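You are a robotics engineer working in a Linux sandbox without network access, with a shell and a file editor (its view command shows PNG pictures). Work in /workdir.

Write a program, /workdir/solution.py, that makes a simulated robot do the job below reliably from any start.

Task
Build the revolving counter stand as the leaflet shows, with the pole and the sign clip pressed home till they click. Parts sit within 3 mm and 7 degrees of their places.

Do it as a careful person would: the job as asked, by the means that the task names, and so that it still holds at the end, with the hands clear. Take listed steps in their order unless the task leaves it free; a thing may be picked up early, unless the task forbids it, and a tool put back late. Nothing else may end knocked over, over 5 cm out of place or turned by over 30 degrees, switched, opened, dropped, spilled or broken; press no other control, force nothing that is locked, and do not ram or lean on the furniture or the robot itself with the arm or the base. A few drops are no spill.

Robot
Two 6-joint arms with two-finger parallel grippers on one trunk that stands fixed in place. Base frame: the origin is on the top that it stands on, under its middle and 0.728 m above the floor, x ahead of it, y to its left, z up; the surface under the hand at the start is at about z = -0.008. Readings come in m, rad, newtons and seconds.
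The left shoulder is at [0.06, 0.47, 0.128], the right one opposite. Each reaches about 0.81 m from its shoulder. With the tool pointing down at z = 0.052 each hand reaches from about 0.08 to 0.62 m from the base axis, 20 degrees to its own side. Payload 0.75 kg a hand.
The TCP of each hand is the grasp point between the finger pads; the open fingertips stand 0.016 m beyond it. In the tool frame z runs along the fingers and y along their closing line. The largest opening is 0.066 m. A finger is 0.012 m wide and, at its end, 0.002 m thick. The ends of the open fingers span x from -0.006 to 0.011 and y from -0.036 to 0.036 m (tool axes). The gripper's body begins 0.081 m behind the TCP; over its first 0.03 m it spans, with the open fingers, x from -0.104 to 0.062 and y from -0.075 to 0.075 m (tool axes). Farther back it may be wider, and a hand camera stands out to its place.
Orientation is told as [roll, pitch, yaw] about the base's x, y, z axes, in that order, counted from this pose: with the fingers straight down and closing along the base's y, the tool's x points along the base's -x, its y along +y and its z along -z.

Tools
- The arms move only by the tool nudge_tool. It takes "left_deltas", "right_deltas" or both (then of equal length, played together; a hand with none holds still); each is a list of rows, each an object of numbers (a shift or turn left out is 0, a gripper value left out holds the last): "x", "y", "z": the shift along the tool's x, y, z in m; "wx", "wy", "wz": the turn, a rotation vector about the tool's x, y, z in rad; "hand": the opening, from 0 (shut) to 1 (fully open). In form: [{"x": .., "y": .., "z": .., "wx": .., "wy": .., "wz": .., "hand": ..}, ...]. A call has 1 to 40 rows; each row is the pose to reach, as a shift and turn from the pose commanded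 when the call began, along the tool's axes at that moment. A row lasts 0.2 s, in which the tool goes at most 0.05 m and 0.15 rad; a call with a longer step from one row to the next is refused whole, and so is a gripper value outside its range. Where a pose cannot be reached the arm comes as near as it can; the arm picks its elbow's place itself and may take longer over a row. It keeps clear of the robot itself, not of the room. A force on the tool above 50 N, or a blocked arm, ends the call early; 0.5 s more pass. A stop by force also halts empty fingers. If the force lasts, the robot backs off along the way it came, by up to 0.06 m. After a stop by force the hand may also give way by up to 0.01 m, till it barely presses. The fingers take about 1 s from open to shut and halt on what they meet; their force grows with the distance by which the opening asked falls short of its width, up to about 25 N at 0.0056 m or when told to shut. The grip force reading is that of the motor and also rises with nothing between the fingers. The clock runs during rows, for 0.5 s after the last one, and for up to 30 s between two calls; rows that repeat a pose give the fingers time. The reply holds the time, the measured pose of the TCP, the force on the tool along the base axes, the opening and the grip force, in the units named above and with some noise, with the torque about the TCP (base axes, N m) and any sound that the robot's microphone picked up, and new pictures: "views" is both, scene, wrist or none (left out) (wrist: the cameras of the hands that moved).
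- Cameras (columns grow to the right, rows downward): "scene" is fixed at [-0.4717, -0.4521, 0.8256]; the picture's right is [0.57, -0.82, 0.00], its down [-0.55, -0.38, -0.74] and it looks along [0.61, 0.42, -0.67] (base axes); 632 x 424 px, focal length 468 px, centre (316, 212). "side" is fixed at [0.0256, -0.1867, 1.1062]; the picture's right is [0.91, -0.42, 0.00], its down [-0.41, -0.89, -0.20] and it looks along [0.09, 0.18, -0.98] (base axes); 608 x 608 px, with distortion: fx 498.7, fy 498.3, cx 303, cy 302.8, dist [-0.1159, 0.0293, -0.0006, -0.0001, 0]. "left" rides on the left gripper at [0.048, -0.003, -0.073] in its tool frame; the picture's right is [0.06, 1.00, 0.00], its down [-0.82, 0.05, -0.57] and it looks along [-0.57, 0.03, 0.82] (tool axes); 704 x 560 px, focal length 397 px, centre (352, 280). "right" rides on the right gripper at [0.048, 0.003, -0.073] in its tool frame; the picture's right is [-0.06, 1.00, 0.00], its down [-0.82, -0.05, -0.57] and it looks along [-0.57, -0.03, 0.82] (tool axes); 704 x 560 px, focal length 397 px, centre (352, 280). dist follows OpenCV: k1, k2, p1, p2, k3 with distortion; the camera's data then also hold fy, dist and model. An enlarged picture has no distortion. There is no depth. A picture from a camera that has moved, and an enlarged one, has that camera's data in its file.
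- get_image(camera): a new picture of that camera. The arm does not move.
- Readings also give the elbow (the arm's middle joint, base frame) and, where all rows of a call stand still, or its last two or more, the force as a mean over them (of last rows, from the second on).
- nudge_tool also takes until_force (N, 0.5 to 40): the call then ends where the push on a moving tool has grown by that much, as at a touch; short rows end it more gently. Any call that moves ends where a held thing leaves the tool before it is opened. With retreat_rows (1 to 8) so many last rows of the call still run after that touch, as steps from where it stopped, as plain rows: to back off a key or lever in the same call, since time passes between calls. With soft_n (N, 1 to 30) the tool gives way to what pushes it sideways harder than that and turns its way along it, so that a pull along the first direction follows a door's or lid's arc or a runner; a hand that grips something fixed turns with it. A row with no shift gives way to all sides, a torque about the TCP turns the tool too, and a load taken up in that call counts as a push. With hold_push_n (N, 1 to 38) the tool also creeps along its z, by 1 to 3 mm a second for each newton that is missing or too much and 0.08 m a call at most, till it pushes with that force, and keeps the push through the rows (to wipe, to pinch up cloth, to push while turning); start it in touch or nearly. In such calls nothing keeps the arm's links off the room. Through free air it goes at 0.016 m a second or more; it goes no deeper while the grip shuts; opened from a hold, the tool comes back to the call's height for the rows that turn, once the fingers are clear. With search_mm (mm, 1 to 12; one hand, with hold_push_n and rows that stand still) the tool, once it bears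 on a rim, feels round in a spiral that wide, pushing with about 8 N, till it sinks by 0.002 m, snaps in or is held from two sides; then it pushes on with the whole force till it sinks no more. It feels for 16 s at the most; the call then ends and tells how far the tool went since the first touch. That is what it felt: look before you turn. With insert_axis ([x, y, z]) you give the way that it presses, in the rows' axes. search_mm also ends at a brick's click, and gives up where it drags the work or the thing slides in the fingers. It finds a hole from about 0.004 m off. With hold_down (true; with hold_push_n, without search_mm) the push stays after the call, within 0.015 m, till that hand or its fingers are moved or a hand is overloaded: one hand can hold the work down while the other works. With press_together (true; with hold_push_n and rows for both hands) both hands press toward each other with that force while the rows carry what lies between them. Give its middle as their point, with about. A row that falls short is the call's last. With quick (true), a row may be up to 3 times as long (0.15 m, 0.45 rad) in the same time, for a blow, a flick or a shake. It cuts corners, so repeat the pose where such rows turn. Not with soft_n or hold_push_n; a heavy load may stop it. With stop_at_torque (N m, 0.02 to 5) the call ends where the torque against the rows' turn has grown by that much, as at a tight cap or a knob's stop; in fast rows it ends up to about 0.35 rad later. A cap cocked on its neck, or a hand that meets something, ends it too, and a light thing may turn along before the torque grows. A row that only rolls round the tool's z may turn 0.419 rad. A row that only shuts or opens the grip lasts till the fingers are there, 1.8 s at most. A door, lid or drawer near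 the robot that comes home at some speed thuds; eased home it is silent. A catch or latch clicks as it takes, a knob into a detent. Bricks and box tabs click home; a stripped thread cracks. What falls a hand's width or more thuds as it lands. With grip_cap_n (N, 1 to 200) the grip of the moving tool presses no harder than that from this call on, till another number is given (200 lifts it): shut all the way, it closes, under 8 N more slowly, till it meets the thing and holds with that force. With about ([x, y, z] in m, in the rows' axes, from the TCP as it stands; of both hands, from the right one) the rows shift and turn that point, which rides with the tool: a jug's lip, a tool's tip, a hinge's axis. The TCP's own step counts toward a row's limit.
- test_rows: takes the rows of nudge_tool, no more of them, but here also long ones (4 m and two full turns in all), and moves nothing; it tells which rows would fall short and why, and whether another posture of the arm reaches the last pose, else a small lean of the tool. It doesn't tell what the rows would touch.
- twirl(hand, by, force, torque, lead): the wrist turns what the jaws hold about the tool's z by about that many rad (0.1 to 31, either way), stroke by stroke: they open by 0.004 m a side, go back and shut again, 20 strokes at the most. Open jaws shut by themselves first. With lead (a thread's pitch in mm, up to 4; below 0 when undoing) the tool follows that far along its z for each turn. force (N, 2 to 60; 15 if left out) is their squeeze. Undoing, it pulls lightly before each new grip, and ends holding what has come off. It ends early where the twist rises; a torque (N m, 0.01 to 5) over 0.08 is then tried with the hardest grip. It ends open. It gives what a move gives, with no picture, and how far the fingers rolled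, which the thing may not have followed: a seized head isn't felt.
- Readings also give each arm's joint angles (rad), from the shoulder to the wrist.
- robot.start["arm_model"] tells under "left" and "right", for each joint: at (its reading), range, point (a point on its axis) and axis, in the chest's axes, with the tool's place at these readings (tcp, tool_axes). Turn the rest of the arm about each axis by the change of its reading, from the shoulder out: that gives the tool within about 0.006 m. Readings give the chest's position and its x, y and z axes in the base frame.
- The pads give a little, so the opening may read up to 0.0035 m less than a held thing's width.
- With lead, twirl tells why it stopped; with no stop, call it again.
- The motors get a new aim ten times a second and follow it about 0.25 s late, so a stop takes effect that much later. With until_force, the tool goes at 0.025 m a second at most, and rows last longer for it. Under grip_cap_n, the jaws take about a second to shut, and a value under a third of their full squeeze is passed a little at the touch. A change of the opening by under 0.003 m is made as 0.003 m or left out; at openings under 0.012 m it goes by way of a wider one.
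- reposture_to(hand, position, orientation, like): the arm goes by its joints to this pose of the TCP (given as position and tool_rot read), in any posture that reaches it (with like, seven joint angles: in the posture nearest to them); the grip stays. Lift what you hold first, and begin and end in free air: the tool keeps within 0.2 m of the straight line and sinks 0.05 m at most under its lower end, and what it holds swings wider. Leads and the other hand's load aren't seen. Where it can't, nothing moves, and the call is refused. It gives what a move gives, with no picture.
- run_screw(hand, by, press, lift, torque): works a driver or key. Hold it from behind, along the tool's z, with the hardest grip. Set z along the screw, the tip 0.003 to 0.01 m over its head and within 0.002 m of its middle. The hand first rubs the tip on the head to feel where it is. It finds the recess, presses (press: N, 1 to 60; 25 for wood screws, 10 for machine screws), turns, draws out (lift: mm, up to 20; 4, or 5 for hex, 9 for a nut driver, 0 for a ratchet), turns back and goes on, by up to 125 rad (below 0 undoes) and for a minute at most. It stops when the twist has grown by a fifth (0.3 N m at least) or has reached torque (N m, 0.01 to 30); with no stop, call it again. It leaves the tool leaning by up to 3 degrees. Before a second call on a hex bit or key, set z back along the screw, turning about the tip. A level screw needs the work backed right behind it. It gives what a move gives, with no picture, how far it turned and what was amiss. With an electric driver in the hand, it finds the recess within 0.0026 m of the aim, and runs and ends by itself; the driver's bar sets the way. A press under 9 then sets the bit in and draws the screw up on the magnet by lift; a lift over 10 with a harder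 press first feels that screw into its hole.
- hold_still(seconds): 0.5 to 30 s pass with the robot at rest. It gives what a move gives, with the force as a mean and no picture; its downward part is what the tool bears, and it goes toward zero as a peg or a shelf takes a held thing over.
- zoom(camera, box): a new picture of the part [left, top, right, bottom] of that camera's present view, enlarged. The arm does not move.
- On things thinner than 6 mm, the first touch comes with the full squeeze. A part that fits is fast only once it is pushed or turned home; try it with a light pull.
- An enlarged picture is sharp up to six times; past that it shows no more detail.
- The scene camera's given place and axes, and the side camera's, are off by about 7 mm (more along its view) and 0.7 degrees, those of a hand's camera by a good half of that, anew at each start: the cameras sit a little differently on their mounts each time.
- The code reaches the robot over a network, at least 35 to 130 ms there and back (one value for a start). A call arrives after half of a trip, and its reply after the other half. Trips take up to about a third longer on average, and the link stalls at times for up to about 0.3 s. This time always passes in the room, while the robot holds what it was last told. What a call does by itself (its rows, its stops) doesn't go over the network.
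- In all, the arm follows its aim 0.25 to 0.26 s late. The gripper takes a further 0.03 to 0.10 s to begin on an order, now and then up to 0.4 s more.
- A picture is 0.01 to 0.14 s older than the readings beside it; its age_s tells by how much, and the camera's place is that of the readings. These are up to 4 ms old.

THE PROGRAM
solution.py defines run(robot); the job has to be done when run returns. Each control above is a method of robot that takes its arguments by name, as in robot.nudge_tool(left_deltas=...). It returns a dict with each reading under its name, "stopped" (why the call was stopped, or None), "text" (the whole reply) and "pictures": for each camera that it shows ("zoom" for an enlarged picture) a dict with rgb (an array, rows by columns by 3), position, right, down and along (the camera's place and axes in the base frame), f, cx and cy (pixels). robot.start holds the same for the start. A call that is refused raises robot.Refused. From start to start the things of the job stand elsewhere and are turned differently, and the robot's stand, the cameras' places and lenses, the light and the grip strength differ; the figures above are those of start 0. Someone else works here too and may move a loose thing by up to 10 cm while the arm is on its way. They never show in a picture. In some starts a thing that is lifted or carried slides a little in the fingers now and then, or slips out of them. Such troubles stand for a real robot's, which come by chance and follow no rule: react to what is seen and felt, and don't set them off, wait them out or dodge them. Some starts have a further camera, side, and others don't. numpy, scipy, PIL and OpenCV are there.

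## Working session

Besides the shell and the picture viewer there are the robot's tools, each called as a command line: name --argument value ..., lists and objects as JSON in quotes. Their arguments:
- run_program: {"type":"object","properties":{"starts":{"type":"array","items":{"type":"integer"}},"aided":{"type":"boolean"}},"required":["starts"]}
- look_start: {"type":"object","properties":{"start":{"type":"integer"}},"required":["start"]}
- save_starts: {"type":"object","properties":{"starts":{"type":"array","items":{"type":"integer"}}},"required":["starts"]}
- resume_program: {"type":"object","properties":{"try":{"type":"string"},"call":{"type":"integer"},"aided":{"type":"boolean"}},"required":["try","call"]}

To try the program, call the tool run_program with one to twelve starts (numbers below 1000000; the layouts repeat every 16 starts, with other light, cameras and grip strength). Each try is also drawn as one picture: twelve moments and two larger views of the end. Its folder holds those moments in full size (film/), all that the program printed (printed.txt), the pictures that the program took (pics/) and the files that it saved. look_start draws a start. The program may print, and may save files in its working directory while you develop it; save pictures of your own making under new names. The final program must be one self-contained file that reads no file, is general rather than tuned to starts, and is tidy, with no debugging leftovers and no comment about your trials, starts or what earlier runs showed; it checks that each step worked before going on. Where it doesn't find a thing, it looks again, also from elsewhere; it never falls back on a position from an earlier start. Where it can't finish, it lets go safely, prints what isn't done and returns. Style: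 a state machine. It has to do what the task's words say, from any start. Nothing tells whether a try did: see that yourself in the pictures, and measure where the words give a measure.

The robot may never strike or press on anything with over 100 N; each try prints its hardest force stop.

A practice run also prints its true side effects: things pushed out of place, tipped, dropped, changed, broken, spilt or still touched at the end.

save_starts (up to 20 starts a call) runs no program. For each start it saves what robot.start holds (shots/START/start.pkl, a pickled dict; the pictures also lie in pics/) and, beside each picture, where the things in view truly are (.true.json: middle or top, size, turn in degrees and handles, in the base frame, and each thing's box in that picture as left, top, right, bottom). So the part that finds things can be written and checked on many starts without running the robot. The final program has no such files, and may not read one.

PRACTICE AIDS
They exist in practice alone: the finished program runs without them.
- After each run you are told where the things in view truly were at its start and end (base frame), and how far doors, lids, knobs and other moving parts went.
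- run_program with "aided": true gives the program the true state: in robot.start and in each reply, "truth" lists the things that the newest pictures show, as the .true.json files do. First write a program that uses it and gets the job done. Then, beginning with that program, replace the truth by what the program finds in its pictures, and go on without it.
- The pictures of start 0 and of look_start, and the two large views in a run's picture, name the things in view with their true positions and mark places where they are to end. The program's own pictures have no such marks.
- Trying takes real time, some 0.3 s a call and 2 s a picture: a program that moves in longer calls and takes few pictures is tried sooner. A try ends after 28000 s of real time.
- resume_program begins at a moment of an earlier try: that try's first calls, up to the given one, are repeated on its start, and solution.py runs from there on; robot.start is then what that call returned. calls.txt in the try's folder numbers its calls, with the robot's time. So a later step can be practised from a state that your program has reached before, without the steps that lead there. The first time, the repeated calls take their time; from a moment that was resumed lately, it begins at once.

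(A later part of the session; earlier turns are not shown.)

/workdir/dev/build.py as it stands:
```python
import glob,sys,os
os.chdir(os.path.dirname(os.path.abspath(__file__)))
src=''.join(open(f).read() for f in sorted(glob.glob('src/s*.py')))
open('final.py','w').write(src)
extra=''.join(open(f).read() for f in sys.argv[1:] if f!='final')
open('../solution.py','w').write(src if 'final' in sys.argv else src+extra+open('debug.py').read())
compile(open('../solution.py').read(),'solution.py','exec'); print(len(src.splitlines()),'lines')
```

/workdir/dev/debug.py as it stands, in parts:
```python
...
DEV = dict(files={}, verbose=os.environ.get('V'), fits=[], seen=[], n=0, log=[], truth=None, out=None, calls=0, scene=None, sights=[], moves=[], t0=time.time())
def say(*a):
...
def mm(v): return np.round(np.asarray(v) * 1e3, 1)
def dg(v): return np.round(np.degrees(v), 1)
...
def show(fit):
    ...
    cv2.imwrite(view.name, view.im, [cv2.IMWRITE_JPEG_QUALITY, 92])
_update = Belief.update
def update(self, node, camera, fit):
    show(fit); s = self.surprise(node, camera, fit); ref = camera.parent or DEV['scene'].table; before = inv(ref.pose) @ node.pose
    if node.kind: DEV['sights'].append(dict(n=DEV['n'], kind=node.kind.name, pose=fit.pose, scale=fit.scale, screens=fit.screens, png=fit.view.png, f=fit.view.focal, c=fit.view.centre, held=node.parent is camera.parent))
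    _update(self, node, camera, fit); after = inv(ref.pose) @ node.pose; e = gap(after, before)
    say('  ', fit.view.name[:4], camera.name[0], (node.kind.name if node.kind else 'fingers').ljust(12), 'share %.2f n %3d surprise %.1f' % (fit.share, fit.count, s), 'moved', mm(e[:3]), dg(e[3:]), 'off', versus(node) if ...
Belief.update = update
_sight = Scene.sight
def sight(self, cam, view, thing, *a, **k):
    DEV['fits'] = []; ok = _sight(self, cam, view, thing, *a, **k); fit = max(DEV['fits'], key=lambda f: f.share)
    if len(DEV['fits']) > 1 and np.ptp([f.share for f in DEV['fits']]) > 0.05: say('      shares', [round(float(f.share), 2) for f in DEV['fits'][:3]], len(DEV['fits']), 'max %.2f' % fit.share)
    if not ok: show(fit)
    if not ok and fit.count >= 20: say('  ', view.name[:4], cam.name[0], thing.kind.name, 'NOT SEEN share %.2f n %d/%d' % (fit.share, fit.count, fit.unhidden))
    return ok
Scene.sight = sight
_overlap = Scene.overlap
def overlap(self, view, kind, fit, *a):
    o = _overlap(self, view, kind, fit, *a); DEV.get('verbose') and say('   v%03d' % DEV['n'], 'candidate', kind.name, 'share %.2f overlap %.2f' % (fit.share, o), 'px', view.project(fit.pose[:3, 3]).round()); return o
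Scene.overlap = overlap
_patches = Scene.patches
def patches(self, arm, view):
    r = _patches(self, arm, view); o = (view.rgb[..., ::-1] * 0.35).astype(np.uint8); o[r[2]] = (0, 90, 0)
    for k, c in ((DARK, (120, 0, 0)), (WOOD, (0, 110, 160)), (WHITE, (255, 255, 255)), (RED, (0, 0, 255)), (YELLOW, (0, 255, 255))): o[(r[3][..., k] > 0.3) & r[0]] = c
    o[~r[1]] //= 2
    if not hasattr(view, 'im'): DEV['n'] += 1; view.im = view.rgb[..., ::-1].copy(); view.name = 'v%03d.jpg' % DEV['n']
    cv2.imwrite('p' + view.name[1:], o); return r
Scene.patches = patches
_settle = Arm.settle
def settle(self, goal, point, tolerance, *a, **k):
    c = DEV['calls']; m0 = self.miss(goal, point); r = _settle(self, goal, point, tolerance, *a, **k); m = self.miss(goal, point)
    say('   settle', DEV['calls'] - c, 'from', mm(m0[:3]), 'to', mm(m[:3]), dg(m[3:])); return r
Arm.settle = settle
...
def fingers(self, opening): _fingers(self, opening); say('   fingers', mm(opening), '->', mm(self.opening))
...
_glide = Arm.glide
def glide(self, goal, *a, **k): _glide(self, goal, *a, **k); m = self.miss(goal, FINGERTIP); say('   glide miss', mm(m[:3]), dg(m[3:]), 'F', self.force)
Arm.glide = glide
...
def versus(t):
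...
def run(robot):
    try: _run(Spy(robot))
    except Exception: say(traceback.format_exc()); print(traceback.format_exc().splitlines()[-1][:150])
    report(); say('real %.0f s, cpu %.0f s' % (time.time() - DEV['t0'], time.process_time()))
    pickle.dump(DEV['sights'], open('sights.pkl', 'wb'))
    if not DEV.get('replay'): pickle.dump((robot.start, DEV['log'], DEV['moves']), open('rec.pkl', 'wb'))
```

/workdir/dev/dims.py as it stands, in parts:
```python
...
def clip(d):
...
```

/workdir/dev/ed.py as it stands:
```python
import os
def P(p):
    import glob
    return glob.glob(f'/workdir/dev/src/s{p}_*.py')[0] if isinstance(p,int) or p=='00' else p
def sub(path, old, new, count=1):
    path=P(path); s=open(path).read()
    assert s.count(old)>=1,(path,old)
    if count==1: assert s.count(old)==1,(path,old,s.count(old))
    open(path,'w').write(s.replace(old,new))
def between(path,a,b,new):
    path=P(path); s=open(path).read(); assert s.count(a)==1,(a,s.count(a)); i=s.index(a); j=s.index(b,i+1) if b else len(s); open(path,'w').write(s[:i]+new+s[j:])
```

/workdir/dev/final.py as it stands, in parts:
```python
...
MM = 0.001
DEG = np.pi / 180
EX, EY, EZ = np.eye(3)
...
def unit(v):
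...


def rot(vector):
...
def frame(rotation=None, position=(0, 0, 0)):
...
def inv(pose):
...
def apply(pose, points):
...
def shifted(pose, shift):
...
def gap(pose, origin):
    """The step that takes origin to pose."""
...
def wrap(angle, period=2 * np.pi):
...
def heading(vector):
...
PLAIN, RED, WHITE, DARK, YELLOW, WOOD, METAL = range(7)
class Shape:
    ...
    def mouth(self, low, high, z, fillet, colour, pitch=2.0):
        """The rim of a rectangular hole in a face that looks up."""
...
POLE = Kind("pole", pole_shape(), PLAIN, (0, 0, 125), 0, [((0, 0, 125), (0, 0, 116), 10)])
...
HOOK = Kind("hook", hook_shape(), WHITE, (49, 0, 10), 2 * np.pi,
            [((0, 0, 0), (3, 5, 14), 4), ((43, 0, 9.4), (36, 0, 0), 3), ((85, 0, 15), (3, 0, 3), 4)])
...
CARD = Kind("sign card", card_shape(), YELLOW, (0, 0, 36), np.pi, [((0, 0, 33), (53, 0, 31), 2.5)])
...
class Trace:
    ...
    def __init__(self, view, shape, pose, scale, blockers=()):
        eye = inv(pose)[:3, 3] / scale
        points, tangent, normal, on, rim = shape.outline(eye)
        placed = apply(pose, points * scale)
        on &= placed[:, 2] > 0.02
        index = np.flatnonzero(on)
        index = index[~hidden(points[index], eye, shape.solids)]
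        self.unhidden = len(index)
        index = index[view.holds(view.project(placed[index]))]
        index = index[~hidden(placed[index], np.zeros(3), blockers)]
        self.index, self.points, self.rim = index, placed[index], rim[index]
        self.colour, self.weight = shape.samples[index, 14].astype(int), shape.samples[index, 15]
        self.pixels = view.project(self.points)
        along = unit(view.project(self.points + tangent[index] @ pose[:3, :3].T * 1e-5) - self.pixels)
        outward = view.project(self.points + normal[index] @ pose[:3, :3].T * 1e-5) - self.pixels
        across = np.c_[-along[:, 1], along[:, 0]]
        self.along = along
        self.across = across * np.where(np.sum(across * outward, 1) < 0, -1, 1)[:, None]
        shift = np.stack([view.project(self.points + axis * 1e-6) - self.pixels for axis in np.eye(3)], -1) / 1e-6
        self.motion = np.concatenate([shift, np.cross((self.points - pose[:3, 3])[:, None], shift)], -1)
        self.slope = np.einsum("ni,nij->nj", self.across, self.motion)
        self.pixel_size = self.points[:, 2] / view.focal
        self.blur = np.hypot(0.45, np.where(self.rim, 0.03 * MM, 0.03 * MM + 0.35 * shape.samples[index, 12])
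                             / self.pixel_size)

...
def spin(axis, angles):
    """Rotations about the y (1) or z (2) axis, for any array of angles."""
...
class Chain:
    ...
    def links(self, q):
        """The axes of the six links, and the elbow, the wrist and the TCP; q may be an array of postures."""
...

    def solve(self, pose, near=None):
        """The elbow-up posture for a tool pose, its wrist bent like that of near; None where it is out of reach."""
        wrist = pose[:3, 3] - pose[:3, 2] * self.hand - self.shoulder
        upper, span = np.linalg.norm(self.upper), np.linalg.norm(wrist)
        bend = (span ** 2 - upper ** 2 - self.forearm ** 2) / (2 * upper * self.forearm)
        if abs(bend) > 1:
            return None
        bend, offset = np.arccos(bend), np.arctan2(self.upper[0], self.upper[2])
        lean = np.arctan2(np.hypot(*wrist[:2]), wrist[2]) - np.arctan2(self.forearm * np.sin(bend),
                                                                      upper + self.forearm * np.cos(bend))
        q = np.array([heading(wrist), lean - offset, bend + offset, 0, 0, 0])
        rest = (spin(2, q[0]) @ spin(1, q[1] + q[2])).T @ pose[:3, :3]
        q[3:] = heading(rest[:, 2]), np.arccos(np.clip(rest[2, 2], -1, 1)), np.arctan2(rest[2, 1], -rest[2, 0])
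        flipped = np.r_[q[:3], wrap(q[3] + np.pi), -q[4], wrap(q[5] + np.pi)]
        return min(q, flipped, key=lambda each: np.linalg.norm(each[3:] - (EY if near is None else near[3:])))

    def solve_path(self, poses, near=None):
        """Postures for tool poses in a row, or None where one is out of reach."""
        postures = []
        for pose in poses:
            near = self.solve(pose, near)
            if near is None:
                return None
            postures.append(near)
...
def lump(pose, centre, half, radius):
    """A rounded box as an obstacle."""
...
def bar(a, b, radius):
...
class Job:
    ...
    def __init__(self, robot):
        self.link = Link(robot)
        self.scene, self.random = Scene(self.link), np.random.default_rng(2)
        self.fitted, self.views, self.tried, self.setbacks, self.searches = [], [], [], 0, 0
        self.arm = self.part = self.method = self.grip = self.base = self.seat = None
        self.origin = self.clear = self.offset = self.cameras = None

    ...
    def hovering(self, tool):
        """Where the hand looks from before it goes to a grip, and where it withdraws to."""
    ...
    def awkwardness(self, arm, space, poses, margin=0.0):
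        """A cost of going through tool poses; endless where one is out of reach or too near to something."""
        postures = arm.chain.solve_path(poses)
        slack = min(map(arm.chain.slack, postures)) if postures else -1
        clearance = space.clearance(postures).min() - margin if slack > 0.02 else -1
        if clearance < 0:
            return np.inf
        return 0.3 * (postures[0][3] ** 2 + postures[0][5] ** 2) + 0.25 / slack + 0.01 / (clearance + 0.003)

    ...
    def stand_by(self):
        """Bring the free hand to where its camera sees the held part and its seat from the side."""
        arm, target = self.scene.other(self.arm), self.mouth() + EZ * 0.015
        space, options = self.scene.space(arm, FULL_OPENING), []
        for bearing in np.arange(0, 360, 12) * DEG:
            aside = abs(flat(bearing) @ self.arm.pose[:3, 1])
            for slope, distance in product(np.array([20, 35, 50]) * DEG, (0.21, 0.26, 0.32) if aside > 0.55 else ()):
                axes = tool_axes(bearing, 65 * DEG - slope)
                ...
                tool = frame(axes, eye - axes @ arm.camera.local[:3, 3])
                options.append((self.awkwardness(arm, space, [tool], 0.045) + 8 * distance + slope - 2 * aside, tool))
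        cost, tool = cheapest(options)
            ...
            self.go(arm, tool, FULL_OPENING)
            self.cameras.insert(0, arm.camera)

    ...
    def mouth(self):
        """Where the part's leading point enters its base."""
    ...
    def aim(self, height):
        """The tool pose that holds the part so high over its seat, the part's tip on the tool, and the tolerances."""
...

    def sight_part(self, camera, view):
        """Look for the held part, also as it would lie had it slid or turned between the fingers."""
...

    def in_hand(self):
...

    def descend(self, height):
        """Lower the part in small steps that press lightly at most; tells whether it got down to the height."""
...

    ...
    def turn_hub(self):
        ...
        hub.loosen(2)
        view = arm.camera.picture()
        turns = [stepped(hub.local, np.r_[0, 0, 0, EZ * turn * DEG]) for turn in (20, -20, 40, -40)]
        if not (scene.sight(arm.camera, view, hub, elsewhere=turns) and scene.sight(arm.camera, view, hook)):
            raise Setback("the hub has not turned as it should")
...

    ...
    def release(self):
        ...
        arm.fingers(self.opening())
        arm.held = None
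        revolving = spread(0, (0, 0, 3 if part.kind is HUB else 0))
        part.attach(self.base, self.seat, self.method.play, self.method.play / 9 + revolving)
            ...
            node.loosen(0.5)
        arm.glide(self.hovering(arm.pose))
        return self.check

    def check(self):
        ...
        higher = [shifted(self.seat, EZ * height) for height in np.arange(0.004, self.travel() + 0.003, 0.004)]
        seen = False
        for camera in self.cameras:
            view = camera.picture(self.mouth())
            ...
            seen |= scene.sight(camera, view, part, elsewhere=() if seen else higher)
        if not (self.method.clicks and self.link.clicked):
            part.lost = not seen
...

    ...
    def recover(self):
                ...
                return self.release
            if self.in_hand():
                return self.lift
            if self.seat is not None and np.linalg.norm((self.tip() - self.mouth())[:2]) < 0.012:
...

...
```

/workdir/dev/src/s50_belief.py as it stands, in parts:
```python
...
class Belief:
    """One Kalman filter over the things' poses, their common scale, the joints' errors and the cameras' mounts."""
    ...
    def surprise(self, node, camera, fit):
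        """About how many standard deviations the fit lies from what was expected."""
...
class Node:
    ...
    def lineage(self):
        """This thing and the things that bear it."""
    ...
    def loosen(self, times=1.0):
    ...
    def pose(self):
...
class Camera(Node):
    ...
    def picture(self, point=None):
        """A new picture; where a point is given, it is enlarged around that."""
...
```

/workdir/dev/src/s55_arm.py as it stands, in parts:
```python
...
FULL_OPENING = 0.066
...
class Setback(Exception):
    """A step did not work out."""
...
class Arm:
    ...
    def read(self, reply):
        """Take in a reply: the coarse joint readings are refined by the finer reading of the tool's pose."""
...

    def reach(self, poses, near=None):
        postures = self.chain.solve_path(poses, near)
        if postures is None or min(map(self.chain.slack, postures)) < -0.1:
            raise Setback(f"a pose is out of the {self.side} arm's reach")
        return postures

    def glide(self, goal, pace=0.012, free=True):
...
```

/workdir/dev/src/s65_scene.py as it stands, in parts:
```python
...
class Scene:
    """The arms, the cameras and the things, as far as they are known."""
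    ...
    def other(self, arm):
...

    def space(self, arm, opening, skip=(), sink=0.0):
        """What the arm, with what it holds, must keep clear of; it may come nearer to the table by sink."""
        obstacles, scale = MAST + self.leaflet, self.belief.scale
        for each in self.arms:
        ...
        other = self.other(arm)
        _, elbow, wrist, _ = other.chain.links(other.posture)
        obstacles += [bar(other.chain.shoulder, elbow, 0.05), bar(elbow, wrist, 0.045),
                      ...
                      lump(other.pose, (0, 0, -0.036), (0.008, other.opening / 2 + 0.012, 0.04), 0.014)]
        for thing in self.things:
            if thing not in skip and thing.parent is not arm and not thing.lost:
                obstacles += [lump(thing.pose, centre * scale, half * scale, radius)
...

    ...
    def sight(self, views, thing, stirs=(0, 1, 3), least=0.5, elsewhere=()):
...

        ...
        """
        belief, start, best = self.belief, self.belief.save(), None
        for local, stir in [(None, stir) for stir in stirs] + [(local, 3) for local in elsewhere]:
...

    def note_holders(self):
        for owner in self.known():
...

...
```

```bash
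cd /workdir/dev; cat > e8.py <<'E'
from ed import *
between(65,'''        belief, start, best = self.belief, self.belief.save(), None''','''    def note_holders''','''        belief, start, trials = self.belief, self.belief.save(), []
        for local, stir in [(None, stir) for stir in stirs] + [(local, 3) for local in elsewhere]:
            belief.restore(start)
            if local is None:
                for node in thing.lineage():
                    node.loosen(stir)
                for camera, _ in views if thing.parent not in self.arms else ():
                    camera.parent.loosen(1.5 * min(stir, 3))
            else:
                thing.local = local
                thing.loosen(stir)
            merits, goods = zip(*(self.absorb(camera, view, thing, least) for camera, view in views))
            shown = [merit for merit in merits if merit is not None]
            handicap = 0.025 * min(stir, 4) + 0.05 * (local is not None)
            trials.append(((sum(shown) + least * merits.count(None)) / len(views) - handicap,
                           any(goods) and max(shown) - handicap > least, belief.save()))
            if any(goods) and min(shown) > 0.78:
                break
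        _, seen, state = max(trials, key=lambda trial: trial[0])
        belief.restore(state if seen else start)
        self.note_holders()
        return seen

''')
# chrome
sub(30,'''        self.colour, self.weight = shape.samples[index, 14].astype(int), shape.samples[index, 15]
''','''        self.colour, self.weight = shape.samples[index, 14].astype(int), shape.samples[index, 15]
        if abs(unit(eye)[2]) < 0.9:
            self.colour[self.colour == METAL] = PLAIN
''')
# kinematics: nearest posture instead of failure
between(40,'''    def solve(self''',None,'''    def solve(self, pose, near=None):
        """The elbow-up posture that comes nearest to a tool pose, its wrist bent like that of near."""
        wrist = pose[:3, 3] - pose[:3, 2] * self.hand - self.shoulder
        upper, offset = np.linalg.norm(self.upper), np.arctan2(self.upper[0], self.upper[2])
        bend = np.arccos(np.clip((wrist @ wrist - upper ** 2 - self.forearm ** 2) / (2 * upper * self.forearm), -1, 0.97))
        lean = np.arctan2(np.hypot(*wrist[:2]), wrist[2]) - np.arctan2(self.forearm * np.sin(bend),
                                                                      upper + self.forearm * np.cos(bend))
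        q = np.array([heading(wrist), lean - offset, bend + offset, 0, 0, 0])
        rest = (spin(2, q[0]) @ spin(1, q[1] + q[2])).T @ pose[:3, :3]
        q[3:] = heading(rest[:, 2]), np.arccos(np.clip(rest[2, 2], -1, 1)), np.arctan2(rest[2, 1], -rest[2, 0])
        flipped = np.r_[q[:3], wrap(q[3] + np.pi), -q[4], wrap(q[5] + np.pi)]
        return min(q, flipped, key=lambda each: np.linalg.norm(each[3:] - (EY if near is None else near[3:])))

    def solve_path(self, poses, near=None):
        """Postures for tool poses in a row."""
        return np.array([near := self.solve(pose, near) for pose in poses])

    def slack(self, postures, offsets):
        """The least angle left to a joint's stop or a straight wrist, or the like of it to a stretched arm."""
        span = np.linalg.norm(self.links(postures)[2] - self.shoulder, axis=-1).max()
        return min((postures - offsets - self.low).min(), (self.high - postures + offsets).min(),
                   np.abs(postures[:, 4]).min() - 0.15, (np.linalg.norm(self.upper) + self.forearm - span - 0.008) / 0.12)
''')
between(55,'''    def reach(self''','''    def glide(self''','''    def reach(self, poses, near=None):
        """The postures within the joints' stops that come nearest to tool poses in a row."""
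        return np.clip(self.chain.solve_path(poses, near), self.chain.low + self.terms[0] + 0.03,
                       self.chain.high + self.terms[0] - 0.03)

''')
sub(70,'''        slack = min(map(arm.chain.slack, postures)) if postures else -1
''','''        slack = arm.chain.slack(postures, arm.terms[0])
''')
# obstacles for further postures of the other arm
sub(65,'''    def space(self, arm, opening, skip=(), sink=0.0):
        """What the arm, with what it holds, must keep clear of; it may come nearer to the table by sink."""
''','''    def space(self, arm, opening, skip=(), sink=0.0, coming=()):
        """What the arm and its load must keep clear of, with coming postures of the other arm; sink lowers the table."""
''')
between(65,'''        _, elbow, wrist, _ = other.chain.links(other.posture)''','''        for thing in self.things:
            if thing not in skip''','''        for posture in (other.posture, *coming):
            (_, elbow, wrist, _), tool = other.chain.links(posture), other.chain.pose(posture)
            obstacles += [bar(other.chain.shoulder, elbow, 0.05), bar(elbow, wrist, 0.045),
                          lump(tool, (0, 0, -0.16), (0, 0, 0.04), 0.045),
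                          lump(tool, (-0.021, 0, -0.105), (0.07, 0.06, 0.012), 0.016),
                          lump(tool, (0, 0, -0.036), (0.008, other.opening / 2 + 0.012, 0.04), 0.014)]
''')
sub(70,'''        space, options = self.scene.space(arm, FULL_OPENING), []
''','''        coming = self.arm.reach([self.aim(0)[0], self.hovering(self.aim(0)[0])], self.arm.posture)
        space, options = self.scene.space(arm, FULL_OPENING, coming=coming), []
''')
sub(70,"self.awkwardness(arm, space, [tool], 0.045)","self.awkwardness(arm, space, [tool], 0.03)")
sub(70,"            self.cameras.insert(0, arm.camera)","            self.cameras.append(arm.camera)")
between(70,'''    def sight_part(self''','''    def descend(self''','''    def sight_part(self, views):
        """Look for the held part, also as it would lie had it slid or turned between the fingers."""
        arm, part, pivot = self.arm, self.part, self.pivot()
        if part.kind is CARD and len(views) == 1:
            return self.scene.sight(views, part, stirs=(0,), least=0.4)
        down = -arm.pose[2, :3] * [1, 0, 1]
        slides, turns = ((range(-8, 72, 8), [0]) if part.kind is POLE else
                         ((0, 7, -7, 14), (0, 12, -12, 24, -24, 36, -36, 48, -48)))
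        poses = [frame(rot(EY * turn * DEG), pivot + down * slide * MM) @ shifted(part.local, -pivot)
                 for slide, turn in product(slides, turns) if slide or turn]
        return self.scene.sight(views, part, elsewhere=poses)

    def holding(self):
        return self.arm.opening > 0.25 * self.method.width

    def mind_part(self):
        name, camera = self.part.kind.name, self.arm.camera
        if not self.holding():
            raise Setback(f"the {name} has left the fingers")
        if not self.sight_part([(camera, camera.picture())]):
            raise Setback(f"the {name} is not seen in the hand")

    def close_ups(self):
        return [(camera, camera.picture(self.mouth())) for camera in self.cameras]

    def sight_stand(self, views, stirs=(0, 1, 3)):
        """Sight what of the stand is near the mouth, from the top down; tells whether any of it was seen."""
        near = [thing for thing in self.fitted[::-1] if thing.kind is not HOOK
                and np.linalg.norm(apply(thing.pose, thing.kind.mark) - self.mouth()) < 0.09]
        seen = False
        for thing in near if self.base in near else near + [self.base]:
            seen |= self.scene.sight(views, thing, (0,) if seen else stirs, 0.5 if thing is self.base else 0.65)
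        return seen

    def watch(self):
        """Look at the held part and at its base together, with each camera that stands by."""
        part, base = self.part, self.base
        part.loosen(0.1)
        for node in base.lineage():
            node.loosen(0.15)
        views = self.close_ups()
        if not (self.sight_stand(views)
                or self.sight_stand([(camera, camera.picture()) for camera in self.cameras], (1, 3, 8))):
            base.lineage()[-1].lost = True
            raise Setback(f"the {base.kind.name} is not where it was")
        if not (self.holding() and self.sight_part(views)):
            self.mind_part()

''')
sub(70,'''        view = arm.camera.picture()
        turns =''','''        views = [(arm.camera, arm.camera.picture())]
        turns =''')
sub(70,"scene.sight(arm.camera, view, hub, elsewhere=turns) and scene.sight(arm.camera, view, hook)","scene.sight(views, hub, elsewhere=turns) and scene.sight(views, hook)")
between(70,'''        seen = False
        for camera in self.cameras:''','''        if not (self.method.clicks and self.link.clicked):''','''        views, self.unchecked = self.close_ups(), False
        self.sight_stand(views)
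        seen = scene.sight(views, part, elsewhere=higher)
''')
sub(70,"        arm.held = None\n        revolving","        arm.held, self.unchecked = None, True\n        revolving")
sub(70,"self.origin = self.clear = self.offset = self.cameras = None","self.origin = self.clear = self.offset = self.cameras = self.unchecked = None")
sub(70,'''            if self.in_hand():
                return self.lift''','''            if self.holding():
                part.loosen(2)
                return self.lift''')
sub(70,'''            arm.glide(self.hovering(arm.pose))
        return self.choose
''','''            arm.glide(self.hovering(arm.pose))
        return self.check if self.unchecked else self.choose
''')
E
python3 e8.py
python3 - <<'E'
s=open('/workdir/dev/debug.py').read()
a=s.index('_update = Belief.update'); b=s.index('_overlap = Scene.overlap')
s=s[:a]+'''_update = Belief.update
def update(self, node, camera, fit):
    s = self.surprise(node, camera, fit); ref = camera.parent or DEV['scene'].table; before = DEV.get('before', {}).get(camera.name, inv(ref.pose) @ node.pose)
    _update(self, node, camera, fit); after = inv(ref.pose) @ node.pose; e = gap(after, before)
    line = ('  ', fit.view.name[:4], camera.name[0], (node.kind.name if node.kind else 'fingers').ljust(12), 'share %.2f n %3d surprise %.1f' % (fit.share, fit.count, s), 'moved', mm(e[:3]), dg(e[3:]), 'off', versus(node) if node.kind else '')
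    if 'trial' in DEV: DEV['trial'].append((fit, line))
    else: show(fit); say(*line)
Belief.update = update
_absorb = Scene.absorb
def absorb(self, cam, view, thing, least):
    m, good = _absorb(self, cam, view, thing, least); fit = DEV['fit'][0]
    if not good and m is not None: DEV['trial'].append((fit, ('  ', view.name[:4], cam.name[0], thing.kind.name, 'REJECTED share %.2f merit %.2f n %d/%d' % (fit.share, m, fit.count, fit.unhidden))))
    return m, good
Scene.absorb = absorb
_save, _restore = Belief.save, Belief.restore
def save(self):
    r = _save(self)
    if 'trial' in DEV: DEV['trials'].append((r, DEV['trial'])); DEV['trial'] = []
    return r
def restore(self, r): DEV['restored'] = r; _restore(self, r)
Belief.save, Belief.restore = save, restore
_sight = Scene.sight
def sight(self, views, thing, *a, **k):
    DEV.update(fits=[], trial=[], trials=[], before={c.name: inv(c.parent.pose) @ thing.pose for c, _ in views}); ok = _sight(self, views, thing, *a, **k); T = DEV['trials'][1:]; del DEV['trial'], DEV['before']
    sh = [np.mean([f.share for f, _ in t]) if t else 0 for _, t in T]
    i = next(i for i, (r, _) in enumerate(T) if r is DEV['restored']) if ok else int(np.argmax(sh))
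    for fit, line in T[i][1]: show(fit); say(*line)
    if (i or not ok) and T[i][1]: say('      ', 'TRIAL' if ok else 'NOT SEEN', thing.kind.name, i, 'of', len(T), np.round(sh[:3], 2), 'max %.2f' % max(sh))
    return ok
Scene.sight = sight
'''+s[b:]
s=s.replace("    pickle.dump(DEV['sights'], open('sights.pkl', 'wb'))\n","")
open('/workdir/dev/debug.py','w').write(s)
E
python3 build.py; python3 plan.py
```

```text
2009 lines
0 po:l3(1) ri:l22(2) hu:l22(4) ho:r32(4) turn20 ho:r32(4) ho:r32(4) ho:r32(4) cl:r40(3) ca:r48(4)  2s
1 po:l3(1) ri:l22(2) hu:l22(3) ho:r32(4) turn32 ho:r32(4) ho:r32(4) ho:r32(4) cl:r55-(4) ca:r48(4)  2s
2 po:l3(1) ri:l22(2) hu:l22(4) ho:r32(3) turn32 ho:r32(4) ho:r32(4) ho:r32(4) cl:r55-(5) ca:r48(4)  2s
3 po:l3(1) ri:l12(3) hu:l22(3) ho:r40(4) turn42 ho:r40(4) ho:r40(5) ho:r40(5) cl:r55-(4) ca:r55(4)  3s
4 po:l3(1) ri:l22(2) hu:l22(4) ho:r32(3) turn20 ho:r32(3) ho:r32(4) ho:r32(4) cl:r55-(4) ca:r48(4)  2s
5 po:l3(1) ri:l22(2) hu:l22(4) ho:r32(3) turn20 ho:r32(4) ho:r32(4) ho:r32(4) cl:r40(3) ca:r40(4)  2s
6 po:l3(1) ri:l22(2) hu:l22(3) ho:r32(4) turn32 ho:r32(4) ho:r32(4) ho:r32(4) cl:r48(4) ca:r55(3)  3s
7 po:l3(1) ri:l22(2) hu:l22(3) ho:r32(4) turn32 ho:r32(4) ho:r32(4) ho:r32(4) cl:l40(2) ca:r40(5)  2s
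8 po:l10(2) ri:l22(2) hu:l22(3) ho:r32(3) turn20 ho:r32(4) ho:r32(4) ho:r32(4) cl:r32(5) ca:r55(3)  2s
9 po:l3(1) ri:l22(2) hu:l22(4) ho:r32(4) turn32 ho:r32(4) ho:r32(4) ho:r32(4) cl:r24(54) ca:r55(3)  3s
10 po:l10(2) ri:l22(2) hu:l14(4) ho:r32(3) turn20 ho:r32(4) ho:r32(4) ho:r32(4) cl:r40(4) ca:r48(4)  2s
11 po:l3(1) ri:l22(2) hu:l22(3) ho:r32(3) turn32 ho:r32(4) ho:r32(4) ho:r32(4) cl:r55-(5) ca:r55(3)  2s
12 po:l3(1) ri:l22(2) hu:l22(2) ho:r32(3) turn32 ho:r32(3) ho:r32(4) ho:r32(4) cl:r40(4) ca:r40(5)  2s
13 po:l3(1) ri:l22(2) hu:l22(6) ho:r32(3) turn20 ho:r32(4) ho:r32(4) ho:r32(4) cl:r40(3) ca:r40(5)  2s
14 po:l3(1) ri:l22(2) hu:l14(6) ho:r32(4) turn32 ho:r32(4) ho:r32(4) ho:r32(4) cl:r40(4) ca:r55(5)  2s
15 po:l3(1) ri:l22(2) hu:l22(2) ho:r32(4) turn32 ho:r32(4) ho:r32(4) ho:r32(4) cl:r55-(4) ca:r48(4)  2s
```

run_program --starts '[1,3,36,37,44,45,46,47]' --aided true

```text
start 1: the program ran to its end; ended at 444 s after 352 calls; force stops 0; side effects: none; picture: runs/023_start1/film.png
truly, at the start (base frame, m): cast stand foot middle [0.156, 0.086, 0.016], turned -98.0 degrees; bearing ring middle [-0.004, 0.162, -0.003], turned -74.0 degrees; hook hub middle [0.026, 0.296, 0.004], turned -36.0 degrees; display hook middle [0.088, -0.159, 0.016], turned 7.0 degrees; display hook middle [0.093, -0.205, 0.016], turned 7.0 degrees; display hook middle [0.099, -0.252, 0.016], turned 7.0 degrees; display hook middle [0.105, -0.299, 0.016], turned 7.0 degrees; sign card middle [0.257, -0.25, 0.029], turned -83.0 degrees; stand pole middle [0.208, 0.258, 0.119], turned -83.0 degrees; sign clip middle [0.117, -0.089, 0.01], turned -99.0 degrees; leaflet middle [0.452, -0.208, 0.125], turned -92.0 degrees; carton of carded spares middle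 [0.451, 0.58, 0.04], turned -87.0 degrees
truly, at the end (base frame, m): cast stand foot middle [0.156, 0.086, 0.016], turned -98.0 degrees; bearing ring middle [0.156, 0.086, 0.181], turned -137.0 degrees; hook hub middle [0.156, 0.086, 0.2], turned -17.0 degrees; display hook middle [0.097, 0.104, 0.212], turned 163.0 degrees; display hook middle [0.175, 0.145, 0.212], turned 73.0 degrees; display hook middle [0.215, 0.068, 0.212], turned -18.0 degrees; display hook middle [0.138, 0.028, 0.213], turned -108.0 degrees; sign card middle [0.155, 0.086, 0.293], turned -107.0 degrees; stand pole middle [0.156, 0.086, 0.131], turned -104.0 degrees; sign clip middle [0.156, 0.086, 0.256], turned -108.0 degrees; leaflet middle [0.452, -0.208, 0.125], turned -92.0 degrees
[352] The stand is built.

start 3: the program ran to its end; ended at 656 s after 410 calls; force stops 1, the hardest at 50 N; side effects: none; picture: runs/023_start3/film.png
truly, at the start (base frame, m): cast stand foot middle [0.132, 0.137, 0.015], turned -94.0 degrees; bearing ring middle [0.036, 0.291, -0.004], turned -119.0 degrees; hook hub middle [0.161, 0.297, 0.003], turned -42.0 degrees; display hook middle [0.076, -0.095, 0.016], turned -1.0 degrees; display hook middle [0.076, -0.143, 0.016], turned -1.0 degrees; display hook middle [0.075, -0.191, 0.016], turned -1.0 degrees; display hook middle [0.075, -0.239, 0.016], turned -1.0 degrees; sign card middle [0.232, -0.209, 0.028], turned -91.0 degrees; stand pole middle [0.248, 0.301, 0.121], turned -91.0 degrees; sign clip middle [0.169, -0.058, 0.009], turned -108.0 degrees; leaflet middle [0.426, -0.243, 0.123], turned -108.0 degrees; carton of carded spares middle [0.53, 0.589, 0.056], turned -95.0 degrees
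truly, at the end (base frame, m): cast stand foot middle [0.132, 0.136, 0.015], turned -94.0 degrees; bearing ring middle [0.132, 0.137, 0.185], turned -166.0 degrees; hook hub middle [0.132, 0.136, 0.204], turned 77.0 degrees; display hook middle [0.07, 0.15, 0.216], turned 167.0 degrees; display hook middle [0.146, 0.198, 0.216], turned 77.0 degrees; display hook middle [0.194, 0.122, 0.216], turned -13.0 degrees; display hook middle [0.118, 0.074, 0.216], turned -103.0 degrees; sign card middle [0.131, 0.136, 0.299], turned -105.0 degrees; stand pole middle [0.132, 0.136, 0.134], turned -117.0 degrees; sign clip middle [0.132, 0.136, 0.262], turned -105.0 degrees; leaflet middle [0.426, -0.243, 0.123], turned -108.0 degrees
[60] While pressing, the left arm was stopped in row 1 (left hand): the force on the tool passed its limit at 50 N (the readings a
[109] Setback: the left arm was short of its aim
[410] The stand is built.

start 36: the program ran to its end; ended at 520 s after 377 calls; force stops 0; side effects: none; picture: runs/023_start36/film.png
truly, at the start (base frame, m): cast stand foot middle [0.178, 0.032, 0.022], turned -105.0 degrees; bearing ring middle [0.042, 0.231, 0.002], turned -91.0 degrees; hook hub middle [0.141, 0.338, 0.01], turned -32.0 degrees; display hook middle [0.083, -0.161, 0.023], turned 2.0 degrees; display hook middle [0.085, -0.211, 0.023], turned 2.0 degrees; display hook middle [0.087, -0.261, 0.023], turned 2.0 degrees; display hook middle [0.089, -0.311, 0.023], turned 2.0 degrees; sign card middle [0.242, -0.269, 0.036], turned -88.0 degrees; stand pole middle [0.232, 0.241, 0.131], turned -88.0 degrees; sign clip middle [0.167, -0.139, 0.015], turned -101.0 degrees; leaflet middle [0.458, -0.223, 0.122],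 turned -75.0 degrees
truly, at the end (base frame, m): cast stand foot middle [0.178, 0.032, 0.022], turned -105.0 degrees; bearing ring middle [0.178, 0.032, 0.198], turned 131.0 degrees; hook hub middle [0.179, 0.032, 0.217], turned -109.0 degrees; display hook middle [0.117, 0.053, 0.23], turned 161.0 degrees; display hook middle [0.2, 0.094, 0.23], turned 71.0 degrees; display hook middle [0.241, 0.01, 0.231], turned -20.0 degrees; display hook middle [0.158, -0.03, 0.23], turned -109.0 degrees; sign card middle [0.178, 0.032, 0.316], turned -110.0 degrees; stand pole middle [0.178, 0.032, 0.145], turned -105.0 degrees; sign clip middle [0.178, 0.032, 0.277], turned -110.0 degrees; leaflet middle [0.458, -0.223, 0.122], turned -75.0 degrees
[104] Setback: the hub is not where it was
[112] Setback: the left arm was short of its aim
[377] The stand is built.

start 37: the program ran to its end; ended at 582 s after 354 calls; force stops 0; side effects: none; picture: runs/023_start37/film.png
truly, at the start (base frame, m): cast stand foot middle [0.193, 0.031, 0.02], turned -128.0 degrees; bearing ring middle [0.123, 0.24, 0.002], turned -73.0 degrees; hook hub middle [0.1, 0.316, 0.009], turned -51.0 degrees; display hook middle [0.077, -0.158, 0.02], turned -5.0 degrees; display hook middle [0.073, -0.202, 0.02], turned -5.0 degrees; display hook middle [0.069, -0.247, 0.02], turned -5.0 degrees; display hook middle [0.065, -0.292, 0.02], turned -5.0 degrees; sign card middle [0.226, -0.279, 0.032], turned -95.0 degrees; stand pole middle [0.283, 0.228, 0.118], turned -95.0 degrees; sign clip middle [0.184, -0.127, 0.014], turned -79.0 degrees; leaflet middle [0.43, -0.136, 0.135], turned -98.0 degrees; carton of carded spares middle [0.587, 0.493, 0.103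], turned 158.0 degrees
truly, at the end (base frame, m): cast stand foot middle [0.193, 0.031, 0.02], turned -128.0 degrees; bearing ring middle [0.192, 0.031, 0.178], turned -141.0 degrees; hook hub middle [0.192, 0.03, 0.196], turned -110.0 degrees; display hook middle [0.137, 0.051, 0.208], turned 160.0 degrees; display hook middle [0.213, 0.086, 0.208], turned 70.0 degrees; display hook middle [0.248, 0.01, 0.208], turned -20.0 degrees; display hook middle [0.172, -0.025, 0.208], turned -110.0 degrees; sign card middle [0.193, 0.03, 0.285], turned -109.0 degrees; stand pole middle [0.193, 0.031, 0.13], turned -120.0 degrees; sign clip middle [0.193, 0.031, 0.25], turned -109.0 degrees; leaflet middle [0.43, -0.136, 0.135], turned -98.0 degrees
[106] Setback: the hub is not where it was
[354] The stand is built.

start 44: the program ran to its end; ended at 592 s after 377 calls; force stops 0; side effects: none; picture: runs/023_start44/film.png
truly, at the start (base frame, m): cast stand foot middle [0.19, 0.072, 0.023], turned -85.0 degrees; bearing ring middle [-0.014, 0.174, 0.004], turned -95.0 degrees; hook hub middle [0.152, 0.247, 0.011], turned -105.0 degrees; display hook middle [0.06, -0.14, 0.023], turned -6.0 degrees; display hook middle [0.056, -0.187, 0.023], turned -6.0 degrees; display hook middle [0.051, -0.234, 0.023], turned -6.0 degrees; display hook middle [0.046, -0.28, 0.023], turned -6.0 degrees; sign card middle [0.209, -0.266, 0.035], turned -96.0 degrees; stand pole middle [0.268, 0.241, 0.126], turned -96.0 degrees; sign clip middle [0.186, -0.143, 0.016], turned -86.0 degrees; leaflet middle [0.462, -0.238, 0.121], turned -105.0 degrees; carton of carded spares middle [0.575, 0.502, 0.103], turned 170.0 degrees
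truly, at the end (base frame, m): cast stand foot middle [0.19, 0.072, 0.023], turned -85.0 degrees; bearing ring middle [0.19, 0.072, 0.188], turned 160.0 degrees; hook hub middle [0.19, 0.072, 0.207], turned 160.0 degrees; display hook middle [0.132, 0.094, 0.219], turned 160.0 degrees; display hook middle [0.211, 0.131, 0.219], turned 70.0 degrees; display hook middle [0.248, 0.051, 0.219], turned -20.0 degrees; display hook middle [0.168, 0.015, 0.219], turned -110.0 degrees; sign card middle [0.189, 0.072, 0.3], turned -110.0 degrees; stand pole middle [0.19, 0.072, 0.138], turned -116.0 degrees; sign clip middle [0.19, 0.072, 0.263], turned -110.0 degrees; leaflet middle [0.462, -0.238, 0.121], turned -105.0 degrees
[68] Setback: the bearing ring is not where it was
[307] Setback: the sign clip is not seen in the hand
[309] Setback: the sign clip is not seen in the hand
[311] Setback: the sign clip is not seen in the hand
[377] The stand is built.

start 45: the program ran to its end; ended at 162 s after 106 calls; force stops 0; side effects: none; picture: runs/023_start45/film.png
truly, at the start (base frame, m): cast stand foot middle [0.191, 0.046, 0.022], turned -85.0 degrees; bearing ring middle [0.215, 0.267, 0.004], turned -109.0 degrees; hook hub middle [0.039, 0.311, 0.01], turned -95.0 degrees; display hook middle [0.077, -0.172, 0.022], turned -6.0 degrees; display hook middle [0.072, -0.216, 0.022], turned -6.0 degrees; display hook middle [0.068, -0.26, 0.022], turned -6.0 degrees; display hook middle [0.063, -0.305, 0.022], turned -6.0 degrees; sign card middle [0.228, -0.294, 0.034], turned -96.0 degrees; stand pole middle [0.287, 0.212, 0.119], turned -96.0 degrees; sign clip middle [0.221, -0.104, 0.016], turned -81.0 degrees; leaflet middle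 [0.443, -0.221, 0.131], turned -98.0 degrees; carton of carded spares middle [0.595, 0.472, 0.063], turned -100.0 degrees
truly, at the end (base frame, m): cast stand foot middle [0.191, 0.046, 0.022], turned -85.0 degrees; bearing ring middle [0.19, 0.046, 0.178], turned -92.0 degrees; hook hub middle [0.039, 0.311, 0.01], turned -95.0 degrees; display hook middle [0.077, -0.172, 0.022], turned -6.0 degrees; display hook middle [0.072, -0.216, 0.022], turned -6.0 degrees; display hook middle [0.068, -0.26, 0.022], turned -6.0 degrees; display hook middle [0.063, -0.305, 0.022], turned -6.0 degrees; sign card middle [0.228, -0.294, 0.034], turned -96.0 degrees; stand pole middle [0.191, 0.046, 0.131], turned -122.0 degrees; sign clip middle [0.221, -0.104, 0.016], turned -81.0 degrees; leaflet middle [0.443, -0.221, 0.131], turned -98.0 degrees
[106] Setback: the hub is out of reach
[106] Setback: the hub is out of reach
[106] Setback: the hub is out of reach
[106] Setback: the hub is out of reach
[106] Setback: the hub is out of reach
[106] Setback: the hub is out of reach
[106] Setback: the hub is out of reach
[106] Setback: the hub is out of reach
[106] Setback: the hub is out of reach
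[106] Setback: the hub is out of reach
[106] Not fitted: hub, hook, hook, hook, hook, sign clip, sign card

start 46: the program ran to its end; ended at 487 s after 370 calls; force stops 0; side effects: none; picture: runs/023_start46/film.png
truly, at the start (base frame, m): cast stand foot middle [0.158, 0.094, 0.016], turned -96.0 degrees; bearing ring middle [0.161, 0.233, -0.003], turned -77.0 degrees; hook hub middle [0.019, 0.337, 0.004], turned -83.0 degrees; display hook middle [0.06, -0.149, 0.016], turned -3.0 degrees; display hook middle [0.057, -0.196, 0.016], turned -3.0 degrees; display hook middle [0.055, -0.243, 0.016], turned -3.0 degrees; display hook middle [0.052, -0.291, 0.016], turned -3.0 degrees; sign card middle [0.21, -0.268, 0.028], turned -93.0 degrees; stand pole middle [0.249, 0.241, 0.119], turned -93.0 degrees; sign clip middle [0.187, -0.126, 0.009], turned -61.0 degrees; leaflet middle [0.434, -0.28, 0.131], turned -77.0 degrees; carton of carded spares middle [0.545, 0.515, 0.06], turned -97.0 degrees
truly, at the end (base frame, m): cast stand foot middle [0.158, 0.094, 0.016], turned -96.0 degrees; bearing ring middle [0.158, 0.093, 0.183], turned 135.0 degrees; hook hub middle [0.158, 0.093, 0.201], turned -18.0 degrees; display hook middle [0.099, 0.113, 0.214], turned 162.0 degrees; display hook middle [0.178, 0.153, 0.214], turned 72.0 degrees; display hook middle [0.218, 0.075, 0.214], turned -17.0 degrees; display hook middle [0.138, 0.035, 0.215], turned -108.0 degrees; sign card middle [0.16, 0.093, 0.295], turned -108.0 degrees; stand pole middle [0.158, 0.094, 0.132], turned -133.0 degrees; sign clip middle [0.158, 0.094, 0.258], turned -108.0 degrees; leaflet middle [0.434, -0.28, 0.131], turned -77.0 degrees
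[370] The stand is built.

start 47: the program ran to its end; ended at 493 s after 354 calls; force stops 0; side effects: none; picture: runs/023_start47/film.png
truly, at the start (base frame, m): cast stand foot middle [0.17, 0.07, 0.021], turned -76.0 degrees; bearing ring middle [0.003, 0.133, 0.001], turned -78.0 degrees; hook hub middle [0.107, 0.218, 0.009], turned -83.0 degrees; display hook middle [0.08, -0.157, 0.022], turned 4.0 degrees; display hook middle [0.084, -0.206, 0.022], turned 4.0 degrees; display hook middle [0.087, -0.256, 0.022], turned 4.0 degrees; display hook middle [0.091, -0.306, 0.022], turned 4.0 degrees; sign card middle [0.243, -0.26, 0.035], turned -86.0 degrees; stand pole middle [0.217, 0.249, 0.131], turned -86.0 degrees; sign clip middle [0.205, -0.094, 0.014], turned -119.0 degrees; leaflet middle [0.396, -0.258, 0.121], turned -89.0 degrees
truly, at the end (base frame, m): cast stand foot middle [0.17, 0.07, 0.021], turned -76.0 degrees; bearing ring middle [0.17, 0.069, 0.197], turned 8.0 degrees; hook hub middle [0.17, 0.07, 0.217], turned -109.0 degrees; display hook middle [0.108, 0.092, 0.23], turned 161.0 degrees; display hook middle [0.192, 0.132, 0.23], turned 71.0 degrees; display hook middle [0.233, 0.052, 0.232], turned -16.0 degrees; display hook middle [0.149, 0.009, 0.232], turned -108.0 degrees; sign card middle [0.172, 0.07, 0.316], turned -109.0 degrees; stand pole middle [0.17, 0.07, 0.144], turned -106.0 degrees; sign clip middle [0.17, 0.07, 0.277], turned -109.0 degrees; leaflet middle [0.396, -0.258, 0.121], turned -89.0 degrees
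[104] Setback: the hub is not where it was
[354] The stand is built.
```

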